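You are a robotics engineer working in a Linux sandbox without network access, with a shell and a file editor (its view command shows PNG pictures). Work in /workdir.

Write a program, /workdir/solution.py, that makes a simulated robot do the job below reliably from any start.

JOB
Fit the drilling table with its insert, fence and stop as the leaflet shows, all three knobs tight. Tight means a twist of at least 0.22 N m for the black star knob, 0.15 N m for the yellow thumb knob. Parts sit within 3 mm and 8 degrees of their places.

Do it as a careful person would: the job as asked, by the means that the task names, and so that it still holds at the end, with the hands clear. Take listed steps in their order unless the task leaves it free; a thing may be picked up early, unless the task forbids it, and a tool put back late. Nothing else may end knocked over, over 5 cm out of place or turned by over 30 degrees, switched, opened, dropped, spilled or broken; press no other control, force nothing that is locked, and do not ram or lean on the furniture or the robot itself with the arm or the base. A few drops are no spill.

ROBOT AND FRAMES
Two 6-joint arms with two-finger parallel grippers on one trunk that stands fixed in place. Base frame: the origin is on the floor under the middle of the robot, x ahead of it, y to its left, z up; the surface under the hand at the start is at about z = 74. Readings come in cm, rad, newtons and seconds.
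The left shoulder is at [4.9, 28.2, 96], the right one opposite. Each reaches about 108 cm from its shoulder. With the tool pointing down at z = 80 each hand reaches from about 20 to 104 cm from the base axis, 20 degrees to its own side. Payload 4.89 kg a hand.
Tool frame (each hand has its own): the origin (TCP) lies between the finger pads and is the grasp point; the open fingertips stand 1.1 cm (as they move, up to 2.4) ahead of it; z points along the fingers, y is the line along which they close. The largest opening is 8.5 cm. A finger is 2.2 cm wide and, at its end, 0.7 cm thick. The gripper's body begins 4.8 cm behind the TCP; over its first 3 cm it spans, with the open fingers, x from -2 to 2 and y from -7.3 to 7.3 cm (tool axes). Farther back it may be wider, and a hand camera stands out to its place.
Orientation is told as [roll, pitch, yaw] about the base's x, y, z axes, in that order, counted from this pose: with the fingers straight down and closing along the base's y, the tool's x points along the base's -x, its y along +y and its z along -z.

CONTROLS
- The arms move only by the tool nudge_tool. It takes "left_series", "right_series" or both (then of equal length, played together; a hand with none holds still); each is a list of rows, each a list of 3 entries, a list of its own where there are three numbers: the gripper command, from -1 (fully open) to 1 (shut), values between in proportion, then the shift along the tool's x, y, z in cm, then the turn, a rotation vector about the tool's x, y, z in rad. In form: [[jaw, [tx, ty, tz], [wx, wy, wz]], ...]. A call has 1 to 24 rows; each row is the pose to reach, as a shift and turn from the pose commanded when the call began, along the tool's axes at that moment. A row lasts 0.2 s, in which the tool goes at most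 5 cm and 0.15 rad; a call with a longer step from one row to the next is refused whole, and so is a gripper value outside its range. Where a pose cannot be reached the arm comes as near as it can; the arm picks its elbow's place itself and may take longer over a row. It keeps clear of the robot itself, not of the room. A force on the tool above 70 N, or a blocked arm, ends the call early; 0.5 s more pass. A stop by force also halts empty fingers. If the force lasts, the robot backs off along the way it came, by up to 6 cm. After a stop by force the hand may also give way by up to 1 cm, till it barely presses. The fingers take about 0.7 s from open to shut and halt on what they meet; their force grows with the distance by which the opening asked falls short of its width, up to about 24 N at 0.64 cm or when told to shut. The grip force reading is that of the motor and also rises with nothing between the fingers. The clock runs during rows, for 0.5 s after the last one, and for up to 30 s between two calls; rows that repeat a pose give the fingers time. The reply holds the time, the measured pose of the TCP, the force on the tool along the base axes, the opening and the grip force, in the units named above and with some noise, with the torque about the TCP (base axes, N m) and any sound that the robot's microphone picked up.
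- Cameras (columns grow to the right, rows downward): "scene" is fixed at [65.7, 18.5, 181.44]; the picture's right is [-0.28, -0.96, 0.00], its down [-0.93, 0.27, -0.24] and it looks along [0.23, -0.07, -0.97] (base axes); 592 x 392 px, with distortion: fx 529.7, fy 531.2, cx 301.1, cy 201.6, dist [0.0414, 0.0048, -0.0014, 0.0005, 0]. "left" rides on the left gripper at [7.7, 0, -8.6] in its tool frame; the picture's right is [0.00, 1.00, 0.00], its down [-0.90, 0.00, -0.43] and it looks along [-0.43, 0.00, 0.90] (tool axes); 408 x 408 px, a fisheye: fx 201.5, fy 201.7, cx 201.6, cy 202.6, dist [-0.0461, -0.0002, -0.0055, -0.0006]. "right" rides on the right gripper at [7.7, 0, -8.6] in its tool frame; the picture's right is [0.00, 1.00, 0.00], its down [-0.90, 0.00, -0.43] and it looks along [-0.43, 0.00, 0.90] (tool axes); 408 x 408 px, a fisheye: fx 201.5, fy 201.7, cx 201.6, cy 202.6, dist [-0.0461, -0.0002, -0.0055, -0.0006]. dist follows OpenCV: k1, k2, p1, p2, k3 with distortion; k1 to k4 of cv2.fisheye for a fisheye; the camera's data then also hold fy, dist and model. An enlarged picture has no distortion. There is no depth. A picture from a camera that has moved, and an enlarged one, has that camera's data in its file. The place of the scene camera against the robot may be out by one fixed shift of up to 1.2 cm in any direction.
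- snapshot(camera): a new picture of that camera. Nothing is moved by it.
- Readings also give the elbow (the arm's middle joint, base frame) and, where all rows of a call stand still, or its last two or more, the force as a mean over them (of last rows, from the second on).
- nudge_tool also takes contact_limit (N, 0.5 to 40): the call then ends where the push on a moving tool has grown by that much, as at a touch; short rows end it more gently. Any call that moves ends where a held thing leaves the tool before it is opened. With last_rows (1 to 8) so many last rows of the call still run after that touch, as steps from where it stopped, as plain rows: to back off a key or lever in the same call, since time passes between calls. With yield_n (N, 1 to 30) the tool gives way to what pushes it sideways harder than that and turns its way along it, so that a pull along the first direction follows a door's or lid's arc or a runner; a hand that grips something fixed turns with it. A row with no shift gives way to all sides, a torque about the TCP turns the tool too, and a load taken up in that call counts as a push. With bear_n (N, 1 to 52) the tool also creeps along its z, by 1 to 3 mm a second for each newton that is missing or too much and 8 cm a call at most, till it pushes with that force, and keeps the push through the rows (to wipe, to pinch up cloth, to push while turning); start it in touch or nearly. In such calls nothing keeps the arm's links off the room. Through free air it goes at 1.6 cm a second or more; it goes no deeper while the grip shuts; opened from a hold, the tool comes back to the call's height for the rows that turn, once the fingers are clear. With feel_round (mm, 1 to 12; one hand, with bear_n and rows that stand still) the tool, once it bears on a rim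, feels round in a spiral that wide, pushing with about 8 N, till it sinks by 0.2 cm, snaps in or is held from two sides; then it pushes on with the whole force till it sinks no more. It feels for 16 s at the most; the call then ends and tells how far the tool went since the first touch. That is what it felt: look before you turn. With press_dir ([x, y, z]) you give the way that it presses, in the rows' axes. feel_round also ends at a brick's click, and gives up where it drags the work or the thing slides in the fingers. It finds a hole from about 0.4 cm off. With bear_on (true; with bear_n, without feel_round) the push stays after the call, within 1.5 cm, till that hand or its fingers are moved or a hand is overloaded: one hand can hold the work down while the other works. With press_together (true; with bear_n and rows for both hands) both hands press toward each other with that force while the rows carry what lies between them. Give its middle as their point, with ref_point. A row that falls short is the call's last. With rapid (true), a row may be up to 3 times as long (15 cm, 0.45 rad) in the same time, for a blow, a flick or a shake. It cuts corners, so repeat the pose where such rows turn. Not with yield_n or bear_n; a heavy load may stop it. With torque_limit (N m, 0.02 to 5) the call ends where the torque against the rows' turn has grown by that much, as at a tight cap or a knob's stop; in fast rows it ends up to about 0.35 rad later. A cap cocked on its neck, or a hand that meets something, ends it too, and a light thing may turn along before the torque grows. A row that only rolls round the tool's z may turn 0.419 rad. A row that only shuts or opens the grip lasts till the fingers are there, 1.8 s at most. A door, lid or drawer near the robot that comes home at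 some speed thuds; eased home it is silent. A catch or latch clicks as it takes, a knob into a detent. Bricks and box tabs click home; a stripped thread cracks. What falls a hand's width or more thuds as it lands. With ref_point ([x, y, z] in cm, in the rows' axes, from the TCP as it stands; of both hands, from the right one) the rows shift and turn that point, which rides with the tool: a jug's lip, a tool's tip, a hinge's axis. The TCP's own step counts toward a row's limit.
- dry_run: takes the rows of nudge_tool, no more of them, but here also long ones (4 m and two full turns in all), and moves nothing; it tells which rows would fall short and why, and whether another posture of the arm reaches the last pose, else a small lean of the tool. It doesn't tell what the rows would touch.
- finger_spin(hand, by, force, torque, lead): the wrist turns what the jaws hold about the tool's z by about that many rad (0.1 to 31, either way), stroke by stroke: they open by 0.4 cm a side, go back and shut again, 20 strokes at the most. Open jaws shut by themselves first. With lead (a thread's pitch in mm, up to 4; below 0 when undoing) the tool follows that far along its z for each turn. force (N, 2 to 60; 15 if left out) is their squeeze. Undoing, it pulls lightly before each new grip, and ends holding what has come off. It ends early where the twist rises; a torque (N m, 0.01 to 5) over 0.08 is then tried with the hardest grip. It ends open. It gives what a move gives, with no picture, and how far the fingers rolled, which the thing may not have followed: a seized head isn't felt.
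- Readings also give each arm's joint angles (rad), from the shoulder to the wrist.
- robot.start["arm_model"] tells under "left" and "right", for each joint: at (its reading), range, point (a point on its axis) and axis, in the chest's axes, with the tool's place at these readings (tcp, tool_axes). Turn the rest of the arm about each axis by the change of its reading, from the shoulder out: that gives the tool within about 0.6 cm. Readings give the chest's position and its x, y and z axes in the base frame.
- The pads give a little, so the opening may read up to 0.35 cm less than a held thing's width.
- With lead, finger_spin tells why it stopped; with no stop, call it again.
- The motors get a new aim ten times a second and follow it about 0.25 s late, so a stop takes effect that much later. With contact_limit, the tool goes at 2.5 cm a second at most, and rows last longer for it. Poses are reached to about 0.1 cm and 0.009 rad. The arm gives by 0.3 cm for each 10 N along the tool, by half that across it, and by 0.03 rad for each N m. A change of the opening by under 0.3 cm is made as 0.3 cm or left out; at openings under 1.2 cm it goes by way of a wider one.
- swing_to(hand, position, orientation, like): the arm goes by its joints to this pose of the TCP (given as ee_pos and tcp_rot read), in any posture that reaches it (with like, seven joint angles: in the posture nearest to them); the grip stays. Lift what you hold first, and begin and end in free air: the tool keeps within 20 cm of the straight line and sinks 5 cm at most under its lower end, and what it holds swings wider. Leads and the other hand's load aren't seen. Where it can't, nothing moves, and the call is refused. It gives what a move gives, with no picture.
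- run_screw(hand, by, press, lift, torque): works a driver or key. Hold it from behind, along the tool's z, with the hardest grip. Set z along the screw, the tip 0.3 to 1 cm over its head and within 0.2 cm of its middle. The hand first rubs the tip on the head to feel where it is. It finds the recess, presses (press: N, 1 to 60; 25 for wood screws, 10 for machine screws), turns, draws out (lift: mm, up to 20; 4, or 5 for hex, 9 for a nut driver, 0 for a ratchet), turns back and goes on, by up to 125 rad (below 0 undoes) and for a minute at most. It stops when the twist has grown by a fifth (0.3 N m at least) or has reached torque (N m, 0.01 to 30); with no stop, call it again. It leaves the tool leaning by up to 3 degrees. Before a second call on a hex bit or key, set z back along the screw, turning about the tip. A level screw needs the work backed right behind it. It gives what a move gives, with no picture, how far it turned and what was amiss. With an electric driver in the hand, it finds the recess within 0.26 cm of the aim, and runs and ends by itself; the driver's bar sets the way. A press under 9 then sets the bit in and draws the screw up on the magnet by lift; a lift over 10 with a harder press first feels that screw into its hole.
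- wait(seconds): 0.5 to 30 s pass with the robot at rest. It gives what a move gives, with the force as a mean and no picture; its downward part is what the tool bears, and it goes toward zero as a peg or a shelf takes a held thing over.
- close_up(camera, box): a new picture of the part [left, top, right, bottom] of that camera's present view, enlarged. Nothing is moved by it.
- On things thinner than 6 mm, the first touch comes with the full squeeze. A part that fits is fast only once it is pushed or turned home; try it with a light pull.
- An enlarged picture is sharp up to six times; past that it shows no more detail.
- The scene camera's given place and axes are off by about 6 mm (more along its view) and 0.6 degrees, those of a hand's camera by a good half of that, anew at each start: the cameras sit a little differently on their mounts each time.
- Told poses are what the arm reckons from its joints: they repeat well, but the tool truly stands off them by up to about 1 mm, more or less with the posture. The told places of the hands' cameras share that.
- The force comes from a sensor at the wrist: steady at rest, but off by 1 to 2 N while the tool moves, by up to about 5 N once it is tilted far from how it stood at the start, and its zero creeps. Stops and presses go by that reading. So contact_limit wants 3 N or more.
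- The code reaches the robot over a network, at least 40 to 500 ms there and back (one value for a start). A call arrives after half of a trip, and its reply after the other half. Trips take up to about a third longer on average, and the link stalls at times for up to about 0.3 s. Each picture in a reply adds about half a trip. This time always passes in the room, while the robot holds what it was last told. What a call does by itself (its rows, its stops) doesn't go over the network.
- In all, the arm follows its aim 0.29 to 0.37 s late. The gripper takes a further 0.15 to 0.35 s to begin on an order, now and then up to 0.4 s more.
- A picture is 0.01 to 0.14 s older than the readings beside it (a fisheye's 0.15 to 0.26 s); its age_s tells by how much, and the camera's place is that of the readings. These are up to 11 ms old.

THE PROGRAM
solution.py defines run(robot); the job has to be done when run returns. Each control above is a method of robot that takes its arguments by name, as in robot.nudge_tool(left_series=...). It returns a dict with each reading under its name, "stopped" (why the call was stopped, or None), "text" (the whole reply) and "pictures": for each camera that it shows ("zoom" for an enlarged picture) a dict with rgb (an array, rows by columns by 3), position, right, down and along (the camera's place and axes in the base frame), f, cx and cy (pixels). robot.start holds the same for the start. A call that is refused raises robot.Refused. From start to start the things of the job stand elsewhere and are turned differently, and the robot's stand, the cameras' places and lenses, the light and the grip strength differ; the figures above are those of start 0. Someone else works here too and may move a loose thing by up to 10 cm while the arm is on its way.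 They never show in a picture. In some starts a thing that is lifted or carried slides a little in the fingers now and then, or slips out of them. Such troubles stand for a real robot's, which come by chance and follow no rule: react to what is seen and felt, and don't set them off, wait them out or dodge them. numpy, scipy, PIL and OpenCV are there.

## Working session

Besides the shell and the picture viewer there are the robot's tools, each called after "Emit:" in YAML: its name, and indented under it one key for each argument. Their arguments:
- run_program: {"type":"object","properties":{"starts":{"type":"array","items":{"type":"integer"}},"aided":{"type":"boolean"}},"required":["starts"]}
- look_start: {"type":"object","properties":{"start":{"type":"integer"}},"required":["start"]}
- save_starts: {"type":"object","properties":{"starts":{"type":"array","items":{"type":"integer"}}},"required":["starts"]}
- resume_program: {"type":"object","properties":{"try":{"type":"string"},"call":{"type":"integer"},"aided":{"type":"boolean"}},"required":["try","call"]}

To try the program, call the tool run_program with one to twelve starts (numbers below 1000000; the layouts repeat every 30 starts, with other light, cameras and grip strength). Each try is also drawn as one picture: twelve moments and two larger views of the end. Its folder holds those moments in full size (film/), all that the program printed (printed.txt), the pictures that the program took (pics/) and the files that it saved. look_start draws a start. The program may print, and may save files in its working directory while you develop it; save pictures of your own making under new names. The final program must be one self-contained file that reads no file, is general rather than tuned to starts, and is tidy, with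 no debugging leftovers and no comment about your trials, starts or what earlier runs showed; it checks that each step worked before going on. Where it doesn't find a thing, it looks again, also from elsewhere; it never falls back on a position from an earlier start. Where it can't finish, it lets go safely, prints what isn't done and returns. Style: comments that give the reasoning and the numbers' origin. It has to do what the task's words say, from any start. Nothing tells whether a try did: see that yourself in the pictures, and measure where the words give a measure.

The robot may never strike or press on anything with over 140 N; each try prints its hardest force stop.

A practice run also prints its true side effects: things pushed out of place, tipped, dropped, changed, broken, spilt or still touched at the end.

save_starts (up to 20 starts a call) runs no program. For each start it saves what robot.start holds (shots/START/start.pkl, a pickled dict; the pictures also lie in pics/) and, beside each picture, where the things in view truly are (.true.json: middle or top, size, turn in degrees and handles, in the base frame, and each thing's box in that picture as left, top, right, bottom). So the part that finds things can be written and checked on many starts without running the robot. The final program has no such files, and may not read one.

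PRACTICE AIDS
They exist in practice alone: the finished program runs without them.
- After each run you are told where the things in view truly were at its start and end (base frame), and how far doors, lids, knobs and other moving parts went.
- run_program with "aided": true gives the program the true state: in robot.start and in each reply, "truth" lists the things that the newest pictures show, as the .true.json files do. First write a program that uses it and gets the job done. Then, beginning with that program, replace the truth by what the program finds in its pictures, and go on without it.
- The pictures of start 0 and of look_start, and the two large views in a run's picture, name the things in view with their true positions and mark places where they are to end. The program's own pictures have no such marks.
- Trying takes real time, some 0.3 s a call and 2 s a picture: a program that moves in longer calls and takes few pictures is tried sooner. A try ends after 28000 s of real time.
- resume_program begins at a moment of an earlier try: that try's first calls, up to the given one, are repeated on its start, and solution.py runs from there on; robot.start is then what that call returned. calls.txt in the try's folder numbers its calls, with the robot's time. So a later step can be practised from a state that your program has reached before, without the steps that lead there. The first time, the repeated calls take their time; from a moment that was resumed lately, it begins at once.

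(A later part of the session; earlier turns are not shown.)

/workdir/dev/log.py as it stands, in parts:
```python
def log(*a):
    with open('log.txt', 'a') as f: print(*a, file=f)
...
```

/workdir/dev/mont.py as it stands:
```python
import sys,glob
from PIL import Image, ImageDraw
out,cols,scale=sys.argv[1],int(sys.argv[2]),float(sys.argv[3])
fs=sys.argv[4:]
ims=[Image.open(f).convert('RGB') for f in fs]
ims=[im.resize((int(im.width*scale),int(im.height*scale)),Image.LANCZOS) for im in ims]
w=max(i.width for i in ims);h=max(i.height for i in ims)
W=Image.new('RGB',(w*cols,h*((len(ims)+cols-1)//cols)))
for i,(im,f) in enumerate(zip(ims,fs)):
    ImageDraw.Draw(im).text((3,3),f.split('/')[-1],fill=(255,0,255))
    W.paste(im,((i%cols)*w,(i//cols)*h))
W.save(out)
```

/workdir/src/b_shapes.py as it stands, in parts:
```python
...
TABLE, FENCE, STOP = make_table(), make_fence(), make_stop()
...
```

```bash
cd /workdir; cat > dev/story.sh <<'E'
# story.sh run : condensed account of the recoveries
grep -v '^    \(left\|right\)\|update\|twist\|find \|measure table\|aslant\|survey\|grey\|calib\|base matched\|hold \|  measure .*worth 0.[89]\|  measure .*worth 1\|  measure .*matched [01].[089]\|STOP.*left the tool\|pregrasp matched [01].[0789]\|down to -*0.0' runs/$1/log.txt | awk '/TRUTH/{t[n++]=$0; next} {if($0 ~ /^DROP|seek/ && n) print t[n-1]; n=0; print}' | cut -c1-170
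E
for s in 30 33; do echo == $s; sh dev/story.sh 026_start$s; done
```

```text
== 30
PLACE insert [29.82 26.22 -0.24] tilt 0.000 askew 0.000
pick insert yaw 0.00 0.0
   TRUTH #91 drilling insert [76.7, 15.1, 74.7] -90.0 0
DROP insert at [61.07, 5.76, 83.9]
RETRY the insert slipped out of the fingers
  insert proud -0.68
  seek insert [(0.64, [60.0, 6.0]), (0.63, [60.0, 6.0]), (0.66, [76.0, 15.0]), (0.64, [76.0, 15.0]), (0.54, [75.0, 15.0]), (0.42, [77.0, 16.0]), (0.27, [62.0, 5.0]), (0.2
  make out insert [62.35  5.63 76.74] yaw 1.481 tilt 2.537 [62.62  5.92 76.17] from [60.4  6.2 76.5] [61.2  5.8 76.4] worth 0.29
  make out insert [76.71 15.13 75.41] yaw -1.298 tilt 3.127 [76.7  15.13 74.73] from [75.6 14.9 76.5] [76.8 15.2 74.9] worth 0.94
PLACE insert [16.26  8.15 -1.04] tilt 0.015 askew 0.000
pick insert yaw 0.00 0.0
  lowered insert 0 left 0.57 [0.026 0.028]
  insert proud -0.06
  insert proud -0.05
PLACE fence [29.03 32.57 -1.66] tilt 0.000 askew 0.103
pick fence yaw 1.57 0.0
   TRUTH #207 drilling fence [89.4, 31.6, 78.1] -89.0 0
DROP fence at [77.8, 18.95, 85.79]
RETRY the fence slipped out of the fingers
  seek fence [(0.45, [88.0, 26.0]), (0.45, [89.0, 22.0]), (0.43, [88.0, 28.0]), (0.41, [88.0, 35.0]), (0.4, [88.0, 38.0]), (0.39, [87.0, 39.0]), (0.44, [106.0, -4.0]), (0
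  make out fence [87.2  31.66 74.85] yaw 0.011 tilt 0.004 [89.45 31.7  76.96] from [88.  26.  76.5] [91. 29. 74.] worth 0.96
PLACE fence [20.92 23.81 -1.68] tilt 0.004 askew 0.067
pick fence yaw 1.57 0.0
  lowered fence 0 left 0.08 [0.001 0.026]
PLACE fence [ 0.07 -0.05 -0.09] tilt 0.000 askew 0.001
PLACE washer [ 23.29 -30.92  -2.23] tilt 0.000 askew 0.000
pick washer yaw 0.00 0.2
  lowered washer 0 left 0.66 [0.036 0.014]
PLACE washer [0.1  0.02 0.06] tilt 0.000 askew 0.000
PLACE washer [ 16.34 -10.34  -2.2 ] tilt 0.000 askew 0.000
pick washer yaw 0.00 0.0
   TRUTH #348 fence washer [89.5, -12.5, 77.4] -90.0 1
DROP washer at [79.22, -7.1, 84.62]
RETRY the washer slipped out of the fingers
  seek washer [(0.78, [88.0, -12.0]), (0.75, [88.0, -13.0]), (0.69, [88.0, -12.0]), (0.67, [88.0, -13.0]), (0.65, [88.0, -12.0]), (0.71, [96.0, -21.0]), (0.73, [96.0, -32
  make out washer [ 89.55 -12.7   75.73] yaw -0.078 tilt 0.007 [ 89.55 -12.7   75.88] from [ 88.1 -12.5  76.5] [ 89.5 -12.7  75.7] worth 0.98
PLACE washer [ 16.34 -10.57  -2.22] tilt 0.007 askew 0.000
pick washer yaw 0.00 0.0
  lowered washer 0 left 0.41 [0.001 0.008]
PLACE washer [-0.    0.05 -0.01] tilt 0.000 askew 0.000
PLACE star knob [ 16.25 -43.92  -3.36] tilt 0.000 askew 0.000
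pick star knob yaw 0.00 0.0
   TRUTH #440 black star knob [77.2, 2.4, 76.0] -65.0 0
DROP star knob at [70.68, 16.43, 88.42]
RETRY the star knob slipped out of the fingers
  seek star knob [(0.67, [76.0, 3.0]), (0.66, [76.0, 2.0]), (0.68, [52.0, 59.0]), (0.67, [52.0, 59.0]), (0.18, [74.0, 1.0]), (0.16, [74.0, 4.0]), (0.16, [74.0, 0.0]), (0.
  make out star knob [77.18  2.27 74.03] yaw -0.091 tilt 0.025 [77.21  2.32 76.08] from [76.3  2.5 76.5] [77.   2.3 77. ] worth 0.93
PLACE star knob [  5.19 -14.63  -4.27] tilt 0.025 askew 0.000
pick star knob yaw 0.00 0.0
  lowered star knob 0 left 0.02 [0.016 0.029]
PLACE star knob [0.1  0.02 0.69] tilt 0.000 askew 0.000
PLACE star knob [ 22.6  -18.96  -3.35] tilt 0.000 askew 0.000
pick star knob yaw 1.05 0.1
   TRUTH #533 black star knob [91.4, -16.7, 76.9] -95.0 0
DROP star knob at [78.39, -7.8, 86.36]
RETRY the star knob slipped out of the fingers
  seek star knob [(0.66, [91.0, -17.0]), (0.66, [91.0, -17.0]), (0.62, [91.0, -17.0]), (0.68, [52.0, 59.0]), (0.68, [52.0, 59.0]), (0.25, [94.0, -13.0]), (0.16, [82.0, -1
  make out star knob [ 91.32 -16.79  74.91] yaw 0.428 tilt 0.029 [ 91.35 -16.75  76.96] from [ 91.1 -16.8  76.5] [ 91.3 -16.4  78.7] worth 0.91
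PLACE star knob [ 17.73 -14.86  -3.34] tilt 0.029 askew 0.000
pick star knob yaw 1.05 0.0
  lowered star knob 0 left 0.01 [-0.029 -0.06 ]
PLACE star knob [-0.04 -0.    0.75] tilt 0.000 askew 0.000
PLACE stop [25.47 36.61 -1.8 ] tilt 0.000 askew 0.102
pick stop yaw 0.00 0.0
   TRUTH #628 fence stop [81.1, 34.2, 76.6] -89.0 0
DROP stop at [72.79, 22.38, 90.02]
RETRY the stop slipped out of the fingers
  seek stop [(0.68, [80.0, 34.0]), (0.67, [80.0, 34.0]), (0.66, [80.0, 34.0]), (0.56, [80.0, 36.0]), (0.5, [80.0, 34.0]), (0.44, [81.0, 33.0]), (0.35, [82.0, 37.0]), (0.3
  make out stop [82.28 34.22 74.02] yaw 0.013 tilt 0.004 [81.14 34.21 76.61] from [80.2 34.2 76.5] [80.8 34.2 78. ] worth 0.90
PLACE stop [16.23 23.34 -2.69] tilt 0.004 askew 0.064
pick stop yaw 0.00 0.0
  lowered stop 0 left -0.01 [ 0.045 -0.005]
  measure stop [67.98  9.66 76.58] yaw 0.076 tilt 0.000 worth 0.75
PLACE stop [0.15 0.01 0.02] tilt 0.029 askew 0.000
PLACE thumb knob [ 25.2  -43.72  -7.  ] tilt 0.000 askew 0.000
pick thumb knob yaw 5.24 0.0
   TRUTH #726 yellow thumb knob [87.8, -19.3, 76.3] -84.0 0
DROP thumb knob at [78.84, -6.43, 87.61]
RETRY the thumb knob slipped out of the fingers
  seek thumb knob [(0.68, [87.0, -19.0]), (0.68, [87.0, -20.0]), (0.68, [87.0, -19.0]), (0.51, [66.0, -5.0]), (0.5, [66.0, -5.0]), (0.49, [66.0, -5.0]), (0.52, [65.0, 6.0
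  make out thumb knob [ 87.81 -19.37  74.89] yaw 1.686 tilt 0.006 [ 87.82 -19.37  76.29] from [ 86.9 -19.4  76.5] [ 87.8 -19.3  77.2] worth 0.95
PLACE thumb knob [ 17.47 -30.45  -6.92] tilt 0.006 askew 0.000
pick thumb knob yaw 5.24 0.0
  lowered thumb knob 0 left 0.06 [ 0.004 -0.011]
PLACE thumb knob [0.01 0.05 0.67] tilt 0.000 askew 0.000
== 33
PLACE insert [23.83 23.9  -0.18] tilt 0.000 askew 0.000
pick insert yaw 1.57 0.0
   TRUTH #91 drilling insert [78.4, 18.6, 75.9] -64.0 33
DROP insert at [64.16, 11.44, 83.42]
RETRY the insert slipped out of the fingers
  seek insert [(0.63, [61.0, 10.0]), (0.62, [62.0, 10.0]), (0.67, [78.0, 20.0]), (0.67, [78.0, 20.0]), (0.66, [78.0, 20.0]), (0.66, [78.0, 20.0]), (0.66, [78.0, 20.0]), (
  make out insert [61.15  8.64 75.64] yaw 0.429 tilt 2.723 [61.39  8.49 75.01] from [61.5 10.2 76.5] [61.4  9.  76.4] worth 0.32
  make out insert [78.07 18.45 75.34] yaw -2.683 tilt 0.576 [78.4  18.61 75.92] from [78.4 19.7 76.5] [78.1 18.6 75.9] worth 0.92
  measure insert [78.03 18.41 75.45] yaw 0.457 tilt 0.576 matched 0.77
PLACE insert [16.27 10.24  0.35] tilt 0.576 askew 0.000
rescue insert cost 0.19 lean 0.20 [0.  0.  0.9] 0.00 [0. 0. 0.]
pick insert yaw 0.00 0.20000000000000284
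  set down [69.98 36.03 74.02] yaw 0.002 tilt 0.003 left 0.02
PLACE insert [ 7.34 27.46 -1.04] tilt 0.000 askew 0.000
pick insert yaw 1.57 0.0
  lowered insert 0 left 0.06 [-0.004 -0.027]
  insert proud -0.04
  insert proud -0.06
PLACE fence [21.53 31.45 -1.62] tilt 0.000 askew 0.113
pick fence yaw 1.57 0.0
  lowered fence 0 left 0.06 [-0.053  0.012]
PLACE fence [ 0.03 -0.09 -0.06] tilt 0.000 askew 0.001
PLACE washer [ 25.64 -29.75  -2.29] tilt 0.000 askew 0.000
pick washer yaw 0.79 0.2
  lowered washer 0 left 0.30 [0.014 0.011]
PLACE washer [-0.03  0.04  0.09] tilt 0.000 askew 0.000
PLACE washer [ 18.83 -10.52  -2.24] tilt 0.000 askew 0.000
pick washer yaw 0.00 0.0
   TRUTH #330 fence washer [83.3, -8.5, 74.1] -91.0 0
DROP washer at [71.4, -1.5, 84.62]
RETRY the washer slipped out of the fingers
  seek washer [(0.85, [83.0, -7.0]), (0.84, [83.0, -7.0]), (0.76, [83.0, -7.0]), (0.76, [83.0, -7.0]), (0.74, [83.0, -7.0]), (0.77, [98.0, -31.0]), (0.76, [98.0, -31.0]),
  make out washer [83.31 -8.46 74.03] yaw -0.000 tilt 0.001 [83.31 -8.46 74.18] from [82.9 -7.2 76.5] [83.2 -8.5 74. ] worth 0.96
PLACE washer [12.29 -6.37 -3.9 ] tilt 0.001 askew 0.000
pick washer yaw 0.00 0.0
  down to 0.34
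  lowered washer 0 left 0.11 [0.033 0.04 ]
PLACE washer [0.06 0.06 0.03] tilt 0.000 askew 0.000
PLACE star knob [ 20.77 -43.95  -3.37] tilt 0.000 askew 0.000
pick star knob yaw 0.00 0.0
   TRUTH #424 black star knob [77.3, 3.5, 76.1] -76.0 35
DROP star knob at [72.09, 18.41, 88.56]
RETRY the star knob slipped out of the fingers
  seek star knob [(0.66, [77.0, 5.0]), (0.65, [77.0, 5.0]), (0.47, [77.0, 4.0]), (0.2, [75.0, 10.0]), (0.22, [76.0, 6.0]), (0.21, [75.0, 7.0]), (0.22, [76.0, 3.0]), (0.21
  make out star knob [78.46  3.36 74.49] yaw -0.219 tilt 0.590 [77.32  3.47 76.19] from [77.   4.8 76.5] [76.6  3.3 76.8] worth 0.92
PLACE star knob [  6.92 -14.76  -3.79] tilt 0.590 askew 0.000
rescue star knob cost 0.20 lean -0.40 (0, 0, 3.45) 0.00 [0. 0. 0.]
pick star knob yaw 0.00 -0.3999999999999977
  set down [69.96 36.04 74.09] yaw 0.001 tilt 0.001 left 0.09
PLACE star knob [-3.06 17.49 -4.26] tilt 0.000 askew 0.000
pick star knob yaw 0.00 0.0
  lowered star knob 0 left 0.08 [0.018 0.044]
PLACE star knob [0.03 0.   0.85] tilt 0.000 askew 0.000
  measure star knob [ 95.12 -15.44  74.05] yaw -0.413 tilt 0.000 worth 0.08
  seek star knob [(0.69, [90.0, -24.0]), (0.68, [90.0, -24.0]), (0.67, [90.0, -24.0]), (0.15, [84.0, -17.0]), (0.13, [91.0, -26.0]), (0.11, [90.0, -22.0]), (0.31, [74.0, 
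  make out star knob [ 89.31 -24.79  74.95] yaw -1.504 tilt 0.025 [ 89.36 -24.79  77.  ] from [ 90.3 -23.8  76.5] [ 89.5 -24.7  78.1] worth 0.94
PLACE star knob [ 19.06 -22.44  -3.39] tilt 0.025 askew 0.000
pick star knob yaw 0.00 0.0
   TRUTH #581 black star knob [89.4, -24.9, 78.4] -86.0 0
DROP star knob at [82.66, -16.07, 86.34]
RETRY the star knob slipped out of the fingers
  seek star knob [(0.69, [90.0, -24.0]), (0.68, [90.0, -24.0]), (0.67, [90.0, -24.0]), (0.15, [84.0, -17.0]), (0.14, [84.0, -19.0]), (0.31, [74.0, 22.0]), (0.31, [74.0, 2
  make out star knob [ 89.1  -24.79  74.96] yaw -0.497 tilt 0.034 [ 89.16 -24.78  77.01] from [ 90.1 -23.7  76.5] [ 89.3 -24.7  78.1] worth 0.93
PLACE star knob [ 18.82 -22.5   -3.38] tilt 0.034 askew 0.000
pick star knob yaw 0.00 0.0
  lowered star knob 0 left 0.05 [-0.069 -0.046]
PLACE star knob [0.02 0.02 0.73] tilt 0.000 askew 0.000
PLACE stop [16.55 34.61 -1.78] tilt 0.000 askew 0.117
pick stop yaw 0.00 0.0
   TRUTH #680 fence stop [64.0, 19.4, 78.2] -107.0 90
DROP stop at [65.39, 12.14, 85.97]
RETRY the stop slipped out of the fingers
  seek stop [(0.62, [63.0, 21.0]), (0.62, [63.0, 21.0]), (0.57, [64.0, 20.0]), (0.43, [65.0, 19.0]), (0.42, [63.0, 23.0]), (0.34, [65.0, 18.0]), (0.31, [64.0, 23.0]), (0.
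  make out stop [66.5  18.07 78.28] yaw 0.675 tilt 1.568 [63.98 19.37 78.28] from [63.5 20.8 76.5] [63.3 19.5 77.5] worth 0.84
PLACE stop [-2.35  5.95  1.66] tilt 1.568 askew 0.731
rescue stop cost 1.35 lean -0.90 (-1.13, 0, 4.5) 4.71 [0. 0. 0.]
pick stop yaw 4.71 -0.8999999999999981
  set down [61.96 36.   73.96] yaw -0.005 tilt 0.004 left -0.04
PLACE stop [-7.75 23.76 -2.7 ] tilt 0.000 askew 0.065
pick stop yaw 0.00 0.0
  lowered stop 0 left -0.01 [ 0.054 -0.026]
PLACE stop [ 0.08 -0.07  0.03] tilt 0.028 askew 0.005
PLACE thumb knob [ 30.82 -42.71  -7.03] tilt 0.000 askew 0.000
pick thumb knob yaw 5.24 0.1
   TRUTH #813 yellow thumb knob [71.0, 8.1, 79.4] -62.0 0
DROP thumb knob at [68.35, 12.04, 87.39]
RETRY the thumb knob slipped out of the fingers
  seek thumb knob [(0.68, [72.0, 10.0]), (0.68, [72.0, 10.0]), (0.57, [67.0, 10.0]), (0.51, [67.0, 10.0]), (0.5, [67.0, 18.0]), (0.48, [67.0, 10.0]), (0.48, [67.0, 18.0])
  make out thumb knob [71.03  8.12 78.03] yaw -0.042 tilt 0.010 [71.01  8.11 79.43] from [71.9  9.8 76.5] [71.   8.1 80.4] worth 0.91
PLACE thumb knob [ 2.71 -3.73 -3.88] tilt 0.010 askew 0.000
pick thumb knob yaw 5.24 0.0
  lowered thumb knob 0 left 0.02 [ 0.023 -0.004]
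PLACE thumb knob [0.02 0.03 0.62] tilt 0.000 askew 0.000
```

```bash
cd /workdir && echo == 31; sh dev/story.sh 026_start31 | cut -c1-200; echo == 32; sh dev/story.sh 026_start32 | sed -n '/PLACE washer/,$p'
```

```text
== 31
PLACE insert [27.62 24.34 -0.19] tilt 0.000 askew 0.000
pick insert yaw 1.57 0.0
   TRUTH #93 drilling insert [89.3, 33.2, 77.0] -81.0 0
DROP insert at [78.1, 23.71, 83.43]
RETRY the insert slipped out of the fingers
  seek insert [(0.65, [89.0, 33.0]), (0.65, [89.0, 33.0]), (0.63, [89.0, 33.0]), (0.62, [89.0, 33.0]), (0.62, [89.0, 33.0]), (0.63, [61.0, 9.0]), (0.62, [61.0, 9.0]), (0.
  make out insert [89.19 33.1  74.9 ] yaw 0.126 tilt 0.006 [89.19 33.1  75.59] from [89.2 32.7 76.5] [89.1 33.1 75.3] worth 0.97
PLACE insert [27.41 24.31 -0.23] tilt 0.006 askew 0.000
pick insert yaw 1.57 0.0
  lowered insert 0 left 0.01 [ 0.05  -0.007]
  insert proud -0.02
  insert proud -0.03
PLACE fence [24.65 32.28 -1.66] tilt 0.000 askew 0.187
pick fence yaw 1.57 0.0
   TRUTH #191 fence stop [87.3, 47.3, 77.5] -82.0 0
DROP fence at [77.64, 20.85, 85.9]
RETRY the fence slipped out of the fingers
  seek fence [(0.53, [87.0, 40.0]), (0.54, [97.0, 34.0]), (0.51, [94.0, 30.0]), (0.44, [92.0, 26.0]), (0.45, [90.0, 35.0]), (0.41, [90.0, 26.0]), (0.44, [88.0, 41.0]), (0
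  make out fence [91.03 33.48 77.  ] yaw -0.006 tilt 2.094 [88.1  33.79 77.91] from [87.3 40.2 76.5] [90.3 38.4 74.7] worth 0.49
  make out fence [90.86 36.36 76.29] yaw -0.158 tilt 1.750 [88.42 35.8  78.09] from [96.7 34.3 76.5] [93.7 37.3 74. ] worth 0.60
  make out fence [88.12 33.03 66.76] yaw -2.264 tilt 2.334 [91.19 33.29 66.77] from [94.5 30.3 76.5] [96.1 33.3 74. ] worth 0.51
  seek fence [(0.62, [91.0, 35.0]), (0.43, [88.0, 30.0]), (0.49, [96.0, 45.0]), (0.34, [89.0, 27.0]), (0.28, [59.0, 22.0])]
  make out fence [90.97 33.85 70.48] yaw -0.070 tilt 2.072 [91.73 33.68 67.49] from [90.7 34.9 76.5] [91.8 37.9 74. ] worth 0.17
  make out fence [89.77 32.63 70.45] yaw 2.923 tilt 1.524 [91.78 32.71 72.79] from [88.3 30.  76.5] [91.3 33.  74. ] worth 0.41
  make out fence [94.36 32.69 74.54] yaw 3.103 tilt 1.769 [92.75 32.77 71.91] from [95.6 44.8 76.5] [92.6 41.8 74. ] worth 0.57
  seek fence [(0.4, [90.0, 31.0]), (0.39, [91.0, 41.0]), (0.16, [88.0, 21.0]), (0.1, [106.0, 3.0])]
  make out fence [88.44 34.45 72.46] yaw 2.972 tilt 1.633 [90.68 34.45 74.58] from [90.7 40.8 76.5] [91.7 38.4 74. ] worth 0.43
  seek fence [(0.54, [45.0, 23.0]), (0.4, [45.0, -1.0]), (0.26, [45.0, -8.0]), (0.18, [48.0, 30.0])]
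  make out fence [53.37  5.71 56.9 ] yaw 0.214 tilt 2.006 [50.54  6.2  58.02] from [45.  23.  76.5] [42.  26.  83.5] worth 0.63
  make out fence [44.15 -8.13 86.63] yaw 0.081 tilt 1.992 [41.31 -7.97 87.83] from [45.  -1.  76.5] [42.  -1.1 83.5] worth 0.61
  make out fence [ 53.22 -12.58  66.82] yaw 0.092 tilt 1.980 [ 50.4  -12.34  68.05] from [45.4 -8.2 76.5] [ 42.4 -11.2  83.5] worth 0.65
  seek fence [(0.5, [67.0, 22.0]), (0.42, [90.0, 34.0]), (0.33, [90.0, 25.0]), (0.34, [91.0, 44.0])]
  make out fence [60.53 19.42 81.17] yaw 1.360 tilt 1.166 [60.92 22.27 80.05] from [66.6 22.  76.5] [69.6 25.  74. ] worth 0.09
  make out fence [93.82 37.58 74.14] yaw 0.141 tilt 2.110 [90.86 37.83 74.98] from [90.1 24.9 76.5] [93.1 27.9 74. ] worth 0.30
  make out fence [87.64 34.32 82.59] yaw -0.071 tilt 2.056 [88.44 34.22 79.61] from [90.6 43.7 76.5] [91.2 40.7 74. ] worth 0.33
  seek fence [(0.37, [87.0, 38.0]), (0.5, [45.0, 51.0]), (0.41, [45.0, 20.0]), (0.33, [45.0, 27.0])]
  make out fence [90.94 34.03 77.32] yaw -2.936 tilt 1.753 [89.3  33.59 74.75] from [86.7 37.9 76.5] [89.7 38.2 74. ] worth 0.54
  make out fence [41.15 36.23 81.27] yaw 2.269 tilt 1.472 [43.33 36.83 83.37] from [45.  51.  76.5] [42.  48.  83.5] worth 0.45
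  make out fence [52.92 -2.7  60.6 ] yaw 1.242 tilt 1.989 [50.44 -0.86 60.59] from [45.1 20.4 76.5] [43.4 17.4 82.5] worth 0.46
  seek fence [(0.1, [106.0, -8.0])]
  seek fence [(0.37, [45.0, -4.0]), (0.4, [45.0, -28.0]), (0.28, [45.0, -35.0]), (0.11, [48.0, -21.0])]
  make out fence [50.74 -5.74 72.45] yaw 0.229 tilt 2.117 [47.8  -5.22 73.23] from [45.1 -4.1 76.5] [42.1 -3.4 83.5] worth 0.56
  make out fence [ 51.56 -28.53  70.7 ] yaw 0.053 tilt 2.016 [ 48.7  -28.41  71.84] from [ 45.5 -27.9  76.5] [ 42.5 -29.3  83.5] worth 0.69
  make out fence [ 60.7  -13.29  45.87] yaw -2.385 tilt 1.223 [ 62.23 -14.34  48.34] from [ 45.3 -35.1  76.5] [ 42.3 -36.2  83.5] worth 0.30
  seek fence [(0.36, [88.0, -58.0]), (0.26, [79.0, -56.0]), (0.24, [72.0, -56.0]), (0.2, [67.0, -57.0])]
  make out fence [ 85.59 -69.98  92.  ] yaw 2.609 tilt 2.376 [ 84.33 -67.63  90.46] from [ 87.6 -58.2  76.5] [ 84.6 -61.2  83.5] worth 0.45
  make out fence [ 79.91 -66.42  90.  ] yaw -2.036 tilt 2.297 [ 78.89 -63.52  90.11] from [ 78.9 -56.5  76.5] [ 77.3 -59.5  83.5] worth 0.60
  make out fence [ 93.6  -66.69  87.87] yaw -2.648 tilt 1.581 [ 91.51 -67.95  85.97] from [ 71.9 -55.9  76.5] [ 71.  -58.9  83.5] worth 0.64
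  seek fence [(0.53, [45.0, -18.0]), (0.25, [48.0, -24.0]), (0.33, [63.0, -59.0]), (0.28, [45.0, -48.0])]
  make out fence [ 53.3  -16.33  64.26] yaw 0.222 tilt 2.046 [ 50.43 -15.8   65.25] from [ 45.2 -18.2  76.5] [ 42.2 -15.2  83.5] worth 0.52
  make out fence [ 56.54 -19.35  55.05] yaw 0.106 tilt 2.096 [ 53.59 -19.22  55.94] from [ 47.8 -23.9  76.5] [ 44.8 -20.9  83.5] worth 0.39
  make out fence [ 69.3  -63.54  97.07] yaw -0.797 tilt 1.550 [ 70.26 -66.39  96.38] from [ 63.  -59.   76.5] [ 66.  -62.   83.5] worth 0.46
FAILED the fence was not found again
== 32
PLACE washer [ 23.8  -31.18  -2.29] tilt 0.000 askew 0.000
pick washer yaw 0.00 0.2
   TRUTH #285 fence washer [87.0, -2.1, 74.1] -101.0 0
DROP washer at [75.94, 10.56, 84.77]
RETRY the washer slipped out of the fingers
  seek washer [(0.73, [86.0, -2.0]), (0.74, [95.0, -34.0]), (0.69, [97.0, -23.0]), (0.67, [90.0, -28.0]), (0.7, [95.0, -34.0]), (0.5, [65.0, 6.0]), (0.56, [88.0, -13.0]),
  make out washer [87.04 -2.01 74.05] yaw 0.000 tilt 0.005 [87.04 -2.01 74.2 ] from [86.4 -2.4 76.5] [87. -2. 74.] worth 0.95
PLACE washer [ 14.77 -19.41  -3.91] tilt 0.005 askew 0.000
pick washer yaw 0.00 0.0
  down to 0.41
  lowered washer 0 left 0.07 [0.01 0.01]
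PLACE washer [0.04 0.02 0.04] tilt 0.000 askew 0.000
PLACE washer [ 16.91 -10.32  -2.27] tilt 0.000 askew 0.000
pick washer yaw 0.00 0.0
   TRUTH #379 fence washer [88.4, -9.1, 75.0] 108.0 180
DROP washer at [72.31, -3.55, 84.63]
RETRY the washer slipped out of the fingers
  seek washer [(0.84, [88.0, -9.0]), (0.8, [88.0, -9.0]), (0.66, [88.0, -9.0]), (0.74, [95.0, -34.0]), (0.68, [97.0, -23.0]), (0.66, [90.0, -28.0]), (0.7, [95.0, -34.0]),
  make out washer [88.44 -9.03 74.93] yaw -0.219 tilt 0.010 [88.44 -9.03 75.08] from [87.7 -9.4 76.5] [88.5 -9.  74.8] worth 0.97
PLACE washer [15.73 -6.56 -3.04] tilt 0.010 askew 0.000
pick washer yaw 0.00 0.0
  down to 0.44
RETRY the washer slipped out of the fingers
  seek washer [(0.78, [88.0, -8.0]), (0.74, [88.0, -8.0]), (0.74, [95.0, -34.0]), (0.69, [97.0, -23.0]), (0.7, [95.0, -34.0]), (0.66, [90.0, -28.0]), (0.67, [95.0, -34.0]
  make out washer [88.68 -7.72 74.48] yaw -2.977 tilt 0.408 [88.69 -7.66 74.61] from [88.  -7.8 76.5] [88.6 -7.6 74.6] worth 0.97
PLACE washer [16.07 -5.2  -3.5 ] tilt 0.410 askew 0.000
pick washer yaw 3.93 0.30000000000000004
  down to 0.52
RETRY the fingers closed to 0.0 cm on the washer
  measure washer [88.68 -7.38 73.91] yaw -2.979 tilt 0.410 worth 0.49
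  seek washer [(0.82, [88.0, -7.0]), (0.78, [88.0, -8.0]), (0.68, [97.0, -23.0]), (0.73, [95.0, -34.0]), (0.66, [90.0, -28.0]), (0.69, [95.0, -34.0]), (0.68, [95.0, -34.0
  make out washer [88.66 -7.29 74.07] yaw -0.220 tilt 0.005 [88.66 -7.29 74.22] from [87.8 -7.5 76.5] [88.6 -7.3 74. ] worth 0.95
PLACE washer [16.05 -4.82 -3.91] tilt 0.005 askew 0.000
pick washer yaw 1.57 0.0
  down to 1.09
RETRY the fingers met something above the washer
PLACE washer [16.14 -4.78 -4.01] tilt 0.005 askew 0.000
pick washer yaw 1.57 0.0
  down to 0.52
  lowered washer 0 left 0.00 [0.029 0.028]
PLACE washer [ 0.08  0.08 -0.01] tilt 0.000 askew 0.000
PLACE star knob [ 16.3 -43.9  -3.4] tilt 0.000 askew 0.000
pick star knob yaw 0.00 0.0
   TRUTH #588 black star knob [89.6, -25.4, 76.9] -94.0 0
DROP star knob at [83.67, -12.04, 88.57]
RETRY the star knob slipped out of the fingers
  seek star knob [(0.68, [89.0, -27.0]), (0.68, [89.0, -27.0]), (0.67, [90.0, -27.0]), (0.67, [90.0, -27.0]), (0.67, [90.0, -27.0]), (0.23, [88.0, -25.0]), (0.23, [88.0, 
  make out star knob [ 89.54 -25.42  74.89] yaw -1.646 tilt 0.021 [ 89.57 -25.39  76.94] from [ 89.4 -26.6  76.5] [ 89.7 -25.4  78.1] worth 0.91
PLACE star knob [ 15.91 -42.93  -3.34] tilt 0.021 askew 0.000
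pick star knob yaw 0.00 0.0
  lowered star knob 0 left 0.02 [-0.031  0.017]
PLACE star knob [0.05 0.01 0.75] tilt 0.000 askew 0.000
PLACE star knob [ 22.89 -19.21  -3.37] tilt 0.000 askew 0.000
pick star knob yaw 0.00 0.1
   TRUTH #685 black star knob [95.8, -20.9, 76.9] -96.0 0
DROP star knob at [81.23, -10.19, 86.29]
RETRY the star knob slipped out of the fingers
  seek star knob [(0.68, [96.0, -22.0]), (0.68, [96.0, -22.0]), (0.67, [96.0, -22.0]), (0.29, [74.0, 15.0]), (0.15, [76.0, -2.0]), (0.15, [76.0, 5.0]), (0.13, [95.0, -20.
  make out star knob [ 95.81 -20.83  74.9 ] yaw 0.411 tilt 0.007 [ 95.81 -20.82  76.95] from [ 95.7 -22.1  76.5] [ 95.5 -20.8  77.6] worth 0.90
PLACE star knob [ 22.38 -18.78  -3.37] tilt 0.007 askew 0.000
pick star knob yaw 0.00 0.1
  lowered star knob 0 left 0.10 [-0.031 -0.001]
PLACE star knob [ 0.04 -0.01  0.75] tilt 0.000 askew 0.000
  measure stop [87.37 48.6  74.92] yaw 0.127 tilt 0.000 matched 0.79
PLACE stop [21.05 37.71 -1.78] tilt 0.000 askew 0.078
pick stop yaw 0.00 0.0
   TRUTH #788 fence stop [65.4, 2.5, 78.2] 54.0 90
DROP stop at [65.11, 9.73, 85.91]
RETRY the stop slipped out of the fingers
  seek stop [(0.59, [64.0, 1.0]), (0.59, [64.0, 1.0]), (0.59, [64.0, 1.0]), (0.56, [64.0, 1.0]), (0.54, [64.0, 1.0]), (0.33, [65.0, 4.0]), (0.27, [65.0, 4.0]), (0.26, [65
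  make out stop [67.21  4.82 78.15] yaw -0.276 tilt 1.565 [65.43  2.61 78.18] from [64.3  1.4 76.5] [64.7  2.1 77.7] worth 0.81
PLACE stop [-1.2  -5.04  1.4 ] tilt 1.560 askew 0.329
shove stop [65.5 -2.3 79.3] [65.5  2.8 79.3]
   TRUTH #833 fence stop [65.2, 6.7, 78.2] -110.0 90
  seek stop [(0.66, [66.0, 5.0]), (0.63, [66.0, 5.0]), (0.48, [65.0, 5.0]), (0.48, [65.0, 5.0]), (0.43, [65.0, 5.0]), (0.27, [64.0, 7.0]), (0.26, [64.0, 7.0]), (0.26, [64
  make out stop [66.63  9.71 79.73] yaw 0.634 tilt 1.784 [65.91  7.2  78.62] from [65.8  5.3 76.5] [64.   6.9 80.3] worth 0.61
  make out stop [66.07  9.43 78.21] yaw 0.041 tilt 1.572 [65.09  6.77 78.22] from [64.1  7.5 76.5] [64.   6.8 80. ] worth 0.81
  measure stop [66.19  9.41 78.1 ] yaw 0.030 tilt 1.572 matched 0.78
PLACE stop [-2.02 -0.4   1.4 ] tilt 1.572 askew 0.020
shove stop [65.2 11.2 79.3] [65.2  6.1 79.3]
   TRUTH #885 fence stop [64.9, 2.2, 78.2] 24.0 90
  seek stop [(0.61, [64.0, 1.0]), (0.61, [64.0, 1.0]), (0.6, [64.0, 1.0]), (0.6, [64.0, 1.0]), (0.57, [64.0, 1.0]), (0.25, [64.0, 3.0]), (0.24, [64.0, 4.0]), (0.23, [64.0
  make out stop [66.19  4.83 78.12] yaw -0.055 tilt 1.560 [64.94  2.28 78.16] from [64.   0.8 76.5] [64.4  1.6 77.9] worth 0.85
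  measure stop [66.22  4.94 77.86] yaw -0.029 tilt 1.560 worth 0.68
PLACE stop [-2.22 -4.96  1.47] tilt 1.558 askew 0.102
shove stop [65.  -2.2 79.4] [65.   2.9 79.4]
   TRUTH #928 fence stop [64.8, 6.7, 78.2] -54.0 90
  seek stop [(0.65, [66.0, 5.0]), (0.62, [66.0, 5.0]), (0.46, [65.0, 5.0]), (0.45, [65.0, 5.0]), (0.42, [65.0, 5.0]), (0.22, [64.0, 7.0]), (0.21, [64.0, 8.0]), (0.21, [64
  make out stop [65.8   9.43 78.21] yaw 0.018 tilt 1.571 [64.74  6.8  78.22] from [65.7  5.3 76.5] [63.5  7.  81. ] worth 0.82
  measure stop [65.81  9.38 78.22] yaw 0.017 tilt 1.571 worth 0.78
PLACE stop [-2.35 -0.39  1.43] tilt 1.567 askew 0.015
shove stop [64.8  2.3 79.3] [64.8  7.4 79.3]
   TRUTH #971 fence stop [64.7, 11.3, 78.2] -93.0 90
  seek stop [(0.56, [64.0, 10.0]), (0.55, [64.0, 11.0]), (0.53, [64.0, 10.0]), (0.26, [66.0, 8.0]), (0.28, [63.0, 13.0]), (0.24, [65.0, 9.0]), (0.21, [66.0, 8.0]), (0.16,
  make out stop [65.69 14.   78.22] yaw 0.022 tilt 1.569 [64.63 11.37 78.24] from [63.9 10.1 76.5] [64.  11.2 78. ] worth 0.85
  measure stop [65.74 14.01 78.14] yaw 0.022 tilt 1.569 matched 0.78
PLACE stop [-2.23  4.22  1.44] tilt 1.569 askew 0.029
shove stop [64.7 15.8 79.4] [64.7 10.7 79.4]
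   TRUTH #1014 fence stop [64.5, 6.8, 78.2] 26.0 90
  seek stop [(0.63, [66.0, 5.0]), (0.6, [66.0, 5.0]), (0.36, [65.0, 5.0]), (0.35, [65.0, 5.0]), (0.34, [64.0, 5.0]), (0.2, [64.0, 7.0]), (0.19, [64.0, 8.0]), (0.19, [64.0
  make out stop [63.9   9.42 76.48] yaw -1.687 tilt 1.547 [63.82  6.85 77.68] from [65.6  5.4 76.5] [63.1  7.3 81.6] worth 0.70
  make out stop [65.74  9.39 78.26] yaw -0.056 tilt 1.571 [64.47  6.85 78.26] from [64.2  7.4 76.5] [63.2  7.2 81.3] worth 0.81
PLACE stop [-2.44 -0.38  1.52] tilt 1.574 askew 0.084
shove stop [64.5  2.3 79.4] [64.5  7.4 79.4]
   TRUTH #1066 fence stop [64.3, 11.4, 78.2] -71.0 90
  seek stop [(0.56, [63.0, 10.0]), (0.55, [63.0, 10.0]), (0.48, [64.0, 10.0]), (0.25, [65.0, 9.0]), (0.22, [65.0, 9.0]), (0.2, [66.0, 8.0]), (0.22, [63.0, 13.0]), (0.2, [
  make out stop [65.31 14.02 78.18] yaw 0.017 tilt 1.555 [64.24 11.4  78.23] from [63.2 10.5 76.5] [63.8 11.3 77.4] worth 0.81
PLACE stop [-2.57  4.28  1.42] tilt 1.561 askew 0.025
shove stop [64.3  7.  79.3] [64.3 12.1 79.3]
   TRUTH #1109 fence stop [64.2, 16.0, 78.2] -61.0 90
  seek stop [(0.57, [63.0, 15.0]), (0.57, [63.0, 15.0]), (0.3, [63.0, 17.0]), (0.22, [63.0, 18.0]), (0.18, [66.0, 13.0]), (0.17, [65.0, 13.0])]
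  make out stop [65.16 18.68 78.27] yaw 0.024 tilt 1.573 [64.09 16.05 78.26] from [63.4 14.7 76.5] [63.4 15.7 78.4] worth 0.79
  make out stop [65.17 18.67 78.22] yaw 0.020 tilt 1.573 [64.11 16.04 78.23] from [62.7 17.4 76.5] [63.5 15.6 78.2] worth 0.85
  measure stop [65.24 18.68 78.12] yaw 0.024 tilt 1.564 matched 0.76
PLACE stop [-2.49  8.9   1.42] tilt 1.564 askew 0.026
shove stop [65.8 20.  79.3] [63.8 15.3 79.3]
FAILED the stop could not be fitted
```

```bash
cd /workdir && grep TRUTH runs/026_start31/log.txt | grep 'drilling fence' | tail -3; ls runs/026_start31/pics/*zoom.png | sed -n 40,62p | tr '\n' ' '; python3 dev/mont.py /tmp/m.png 4 0.7 $(ls runs/026_start31/pics/*zoom.png | sed -n 58,69p)
```

```text
   TRUTH #190 drilling fence [96.0, 41.3, 79.6] -81.0 0
   TRUTH #191 drilling fence [89.9, 33.4, 80.2] -85.0 14
runs/026_start31/pics/129_zoom.png runs/026_start31/pics/130_zoom.png runs/026_start31/pics/133_zoom.png runs/026_start31/pics/137_zoom.png runs/026_start31/pics/140_zoom.png runs/026_start31/pics/144_zoom.png runs/026_start31/pics/147_zoom.png runs/026_start31/pics/150_zoom.png runs/026_start31/pics/154_zoom.png runs/026_start31/pics/160_zoom.png runs/026_start31/pics/167_zoom.png runs/026_start31/pics/170_zoom.png runs/026_start31/pics/171_zoom.png runs/026_start31/pics/180_zoom.png runs/026_start31/pics/183_zoom.png runs/026_start31/pics/197_zoom.png runs/026_start31/pics/200_zoom.png runs/026_start31/pics/203_zoom.png runs/026_start31/pics/207_zoom.png runs/026_start31/pics/212_zoom.png runs/026_start31/pics/220_zoom.png runs/026_start31/pics/229_zoom.png runs/026_start31/pics/230_zoom.png 
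```

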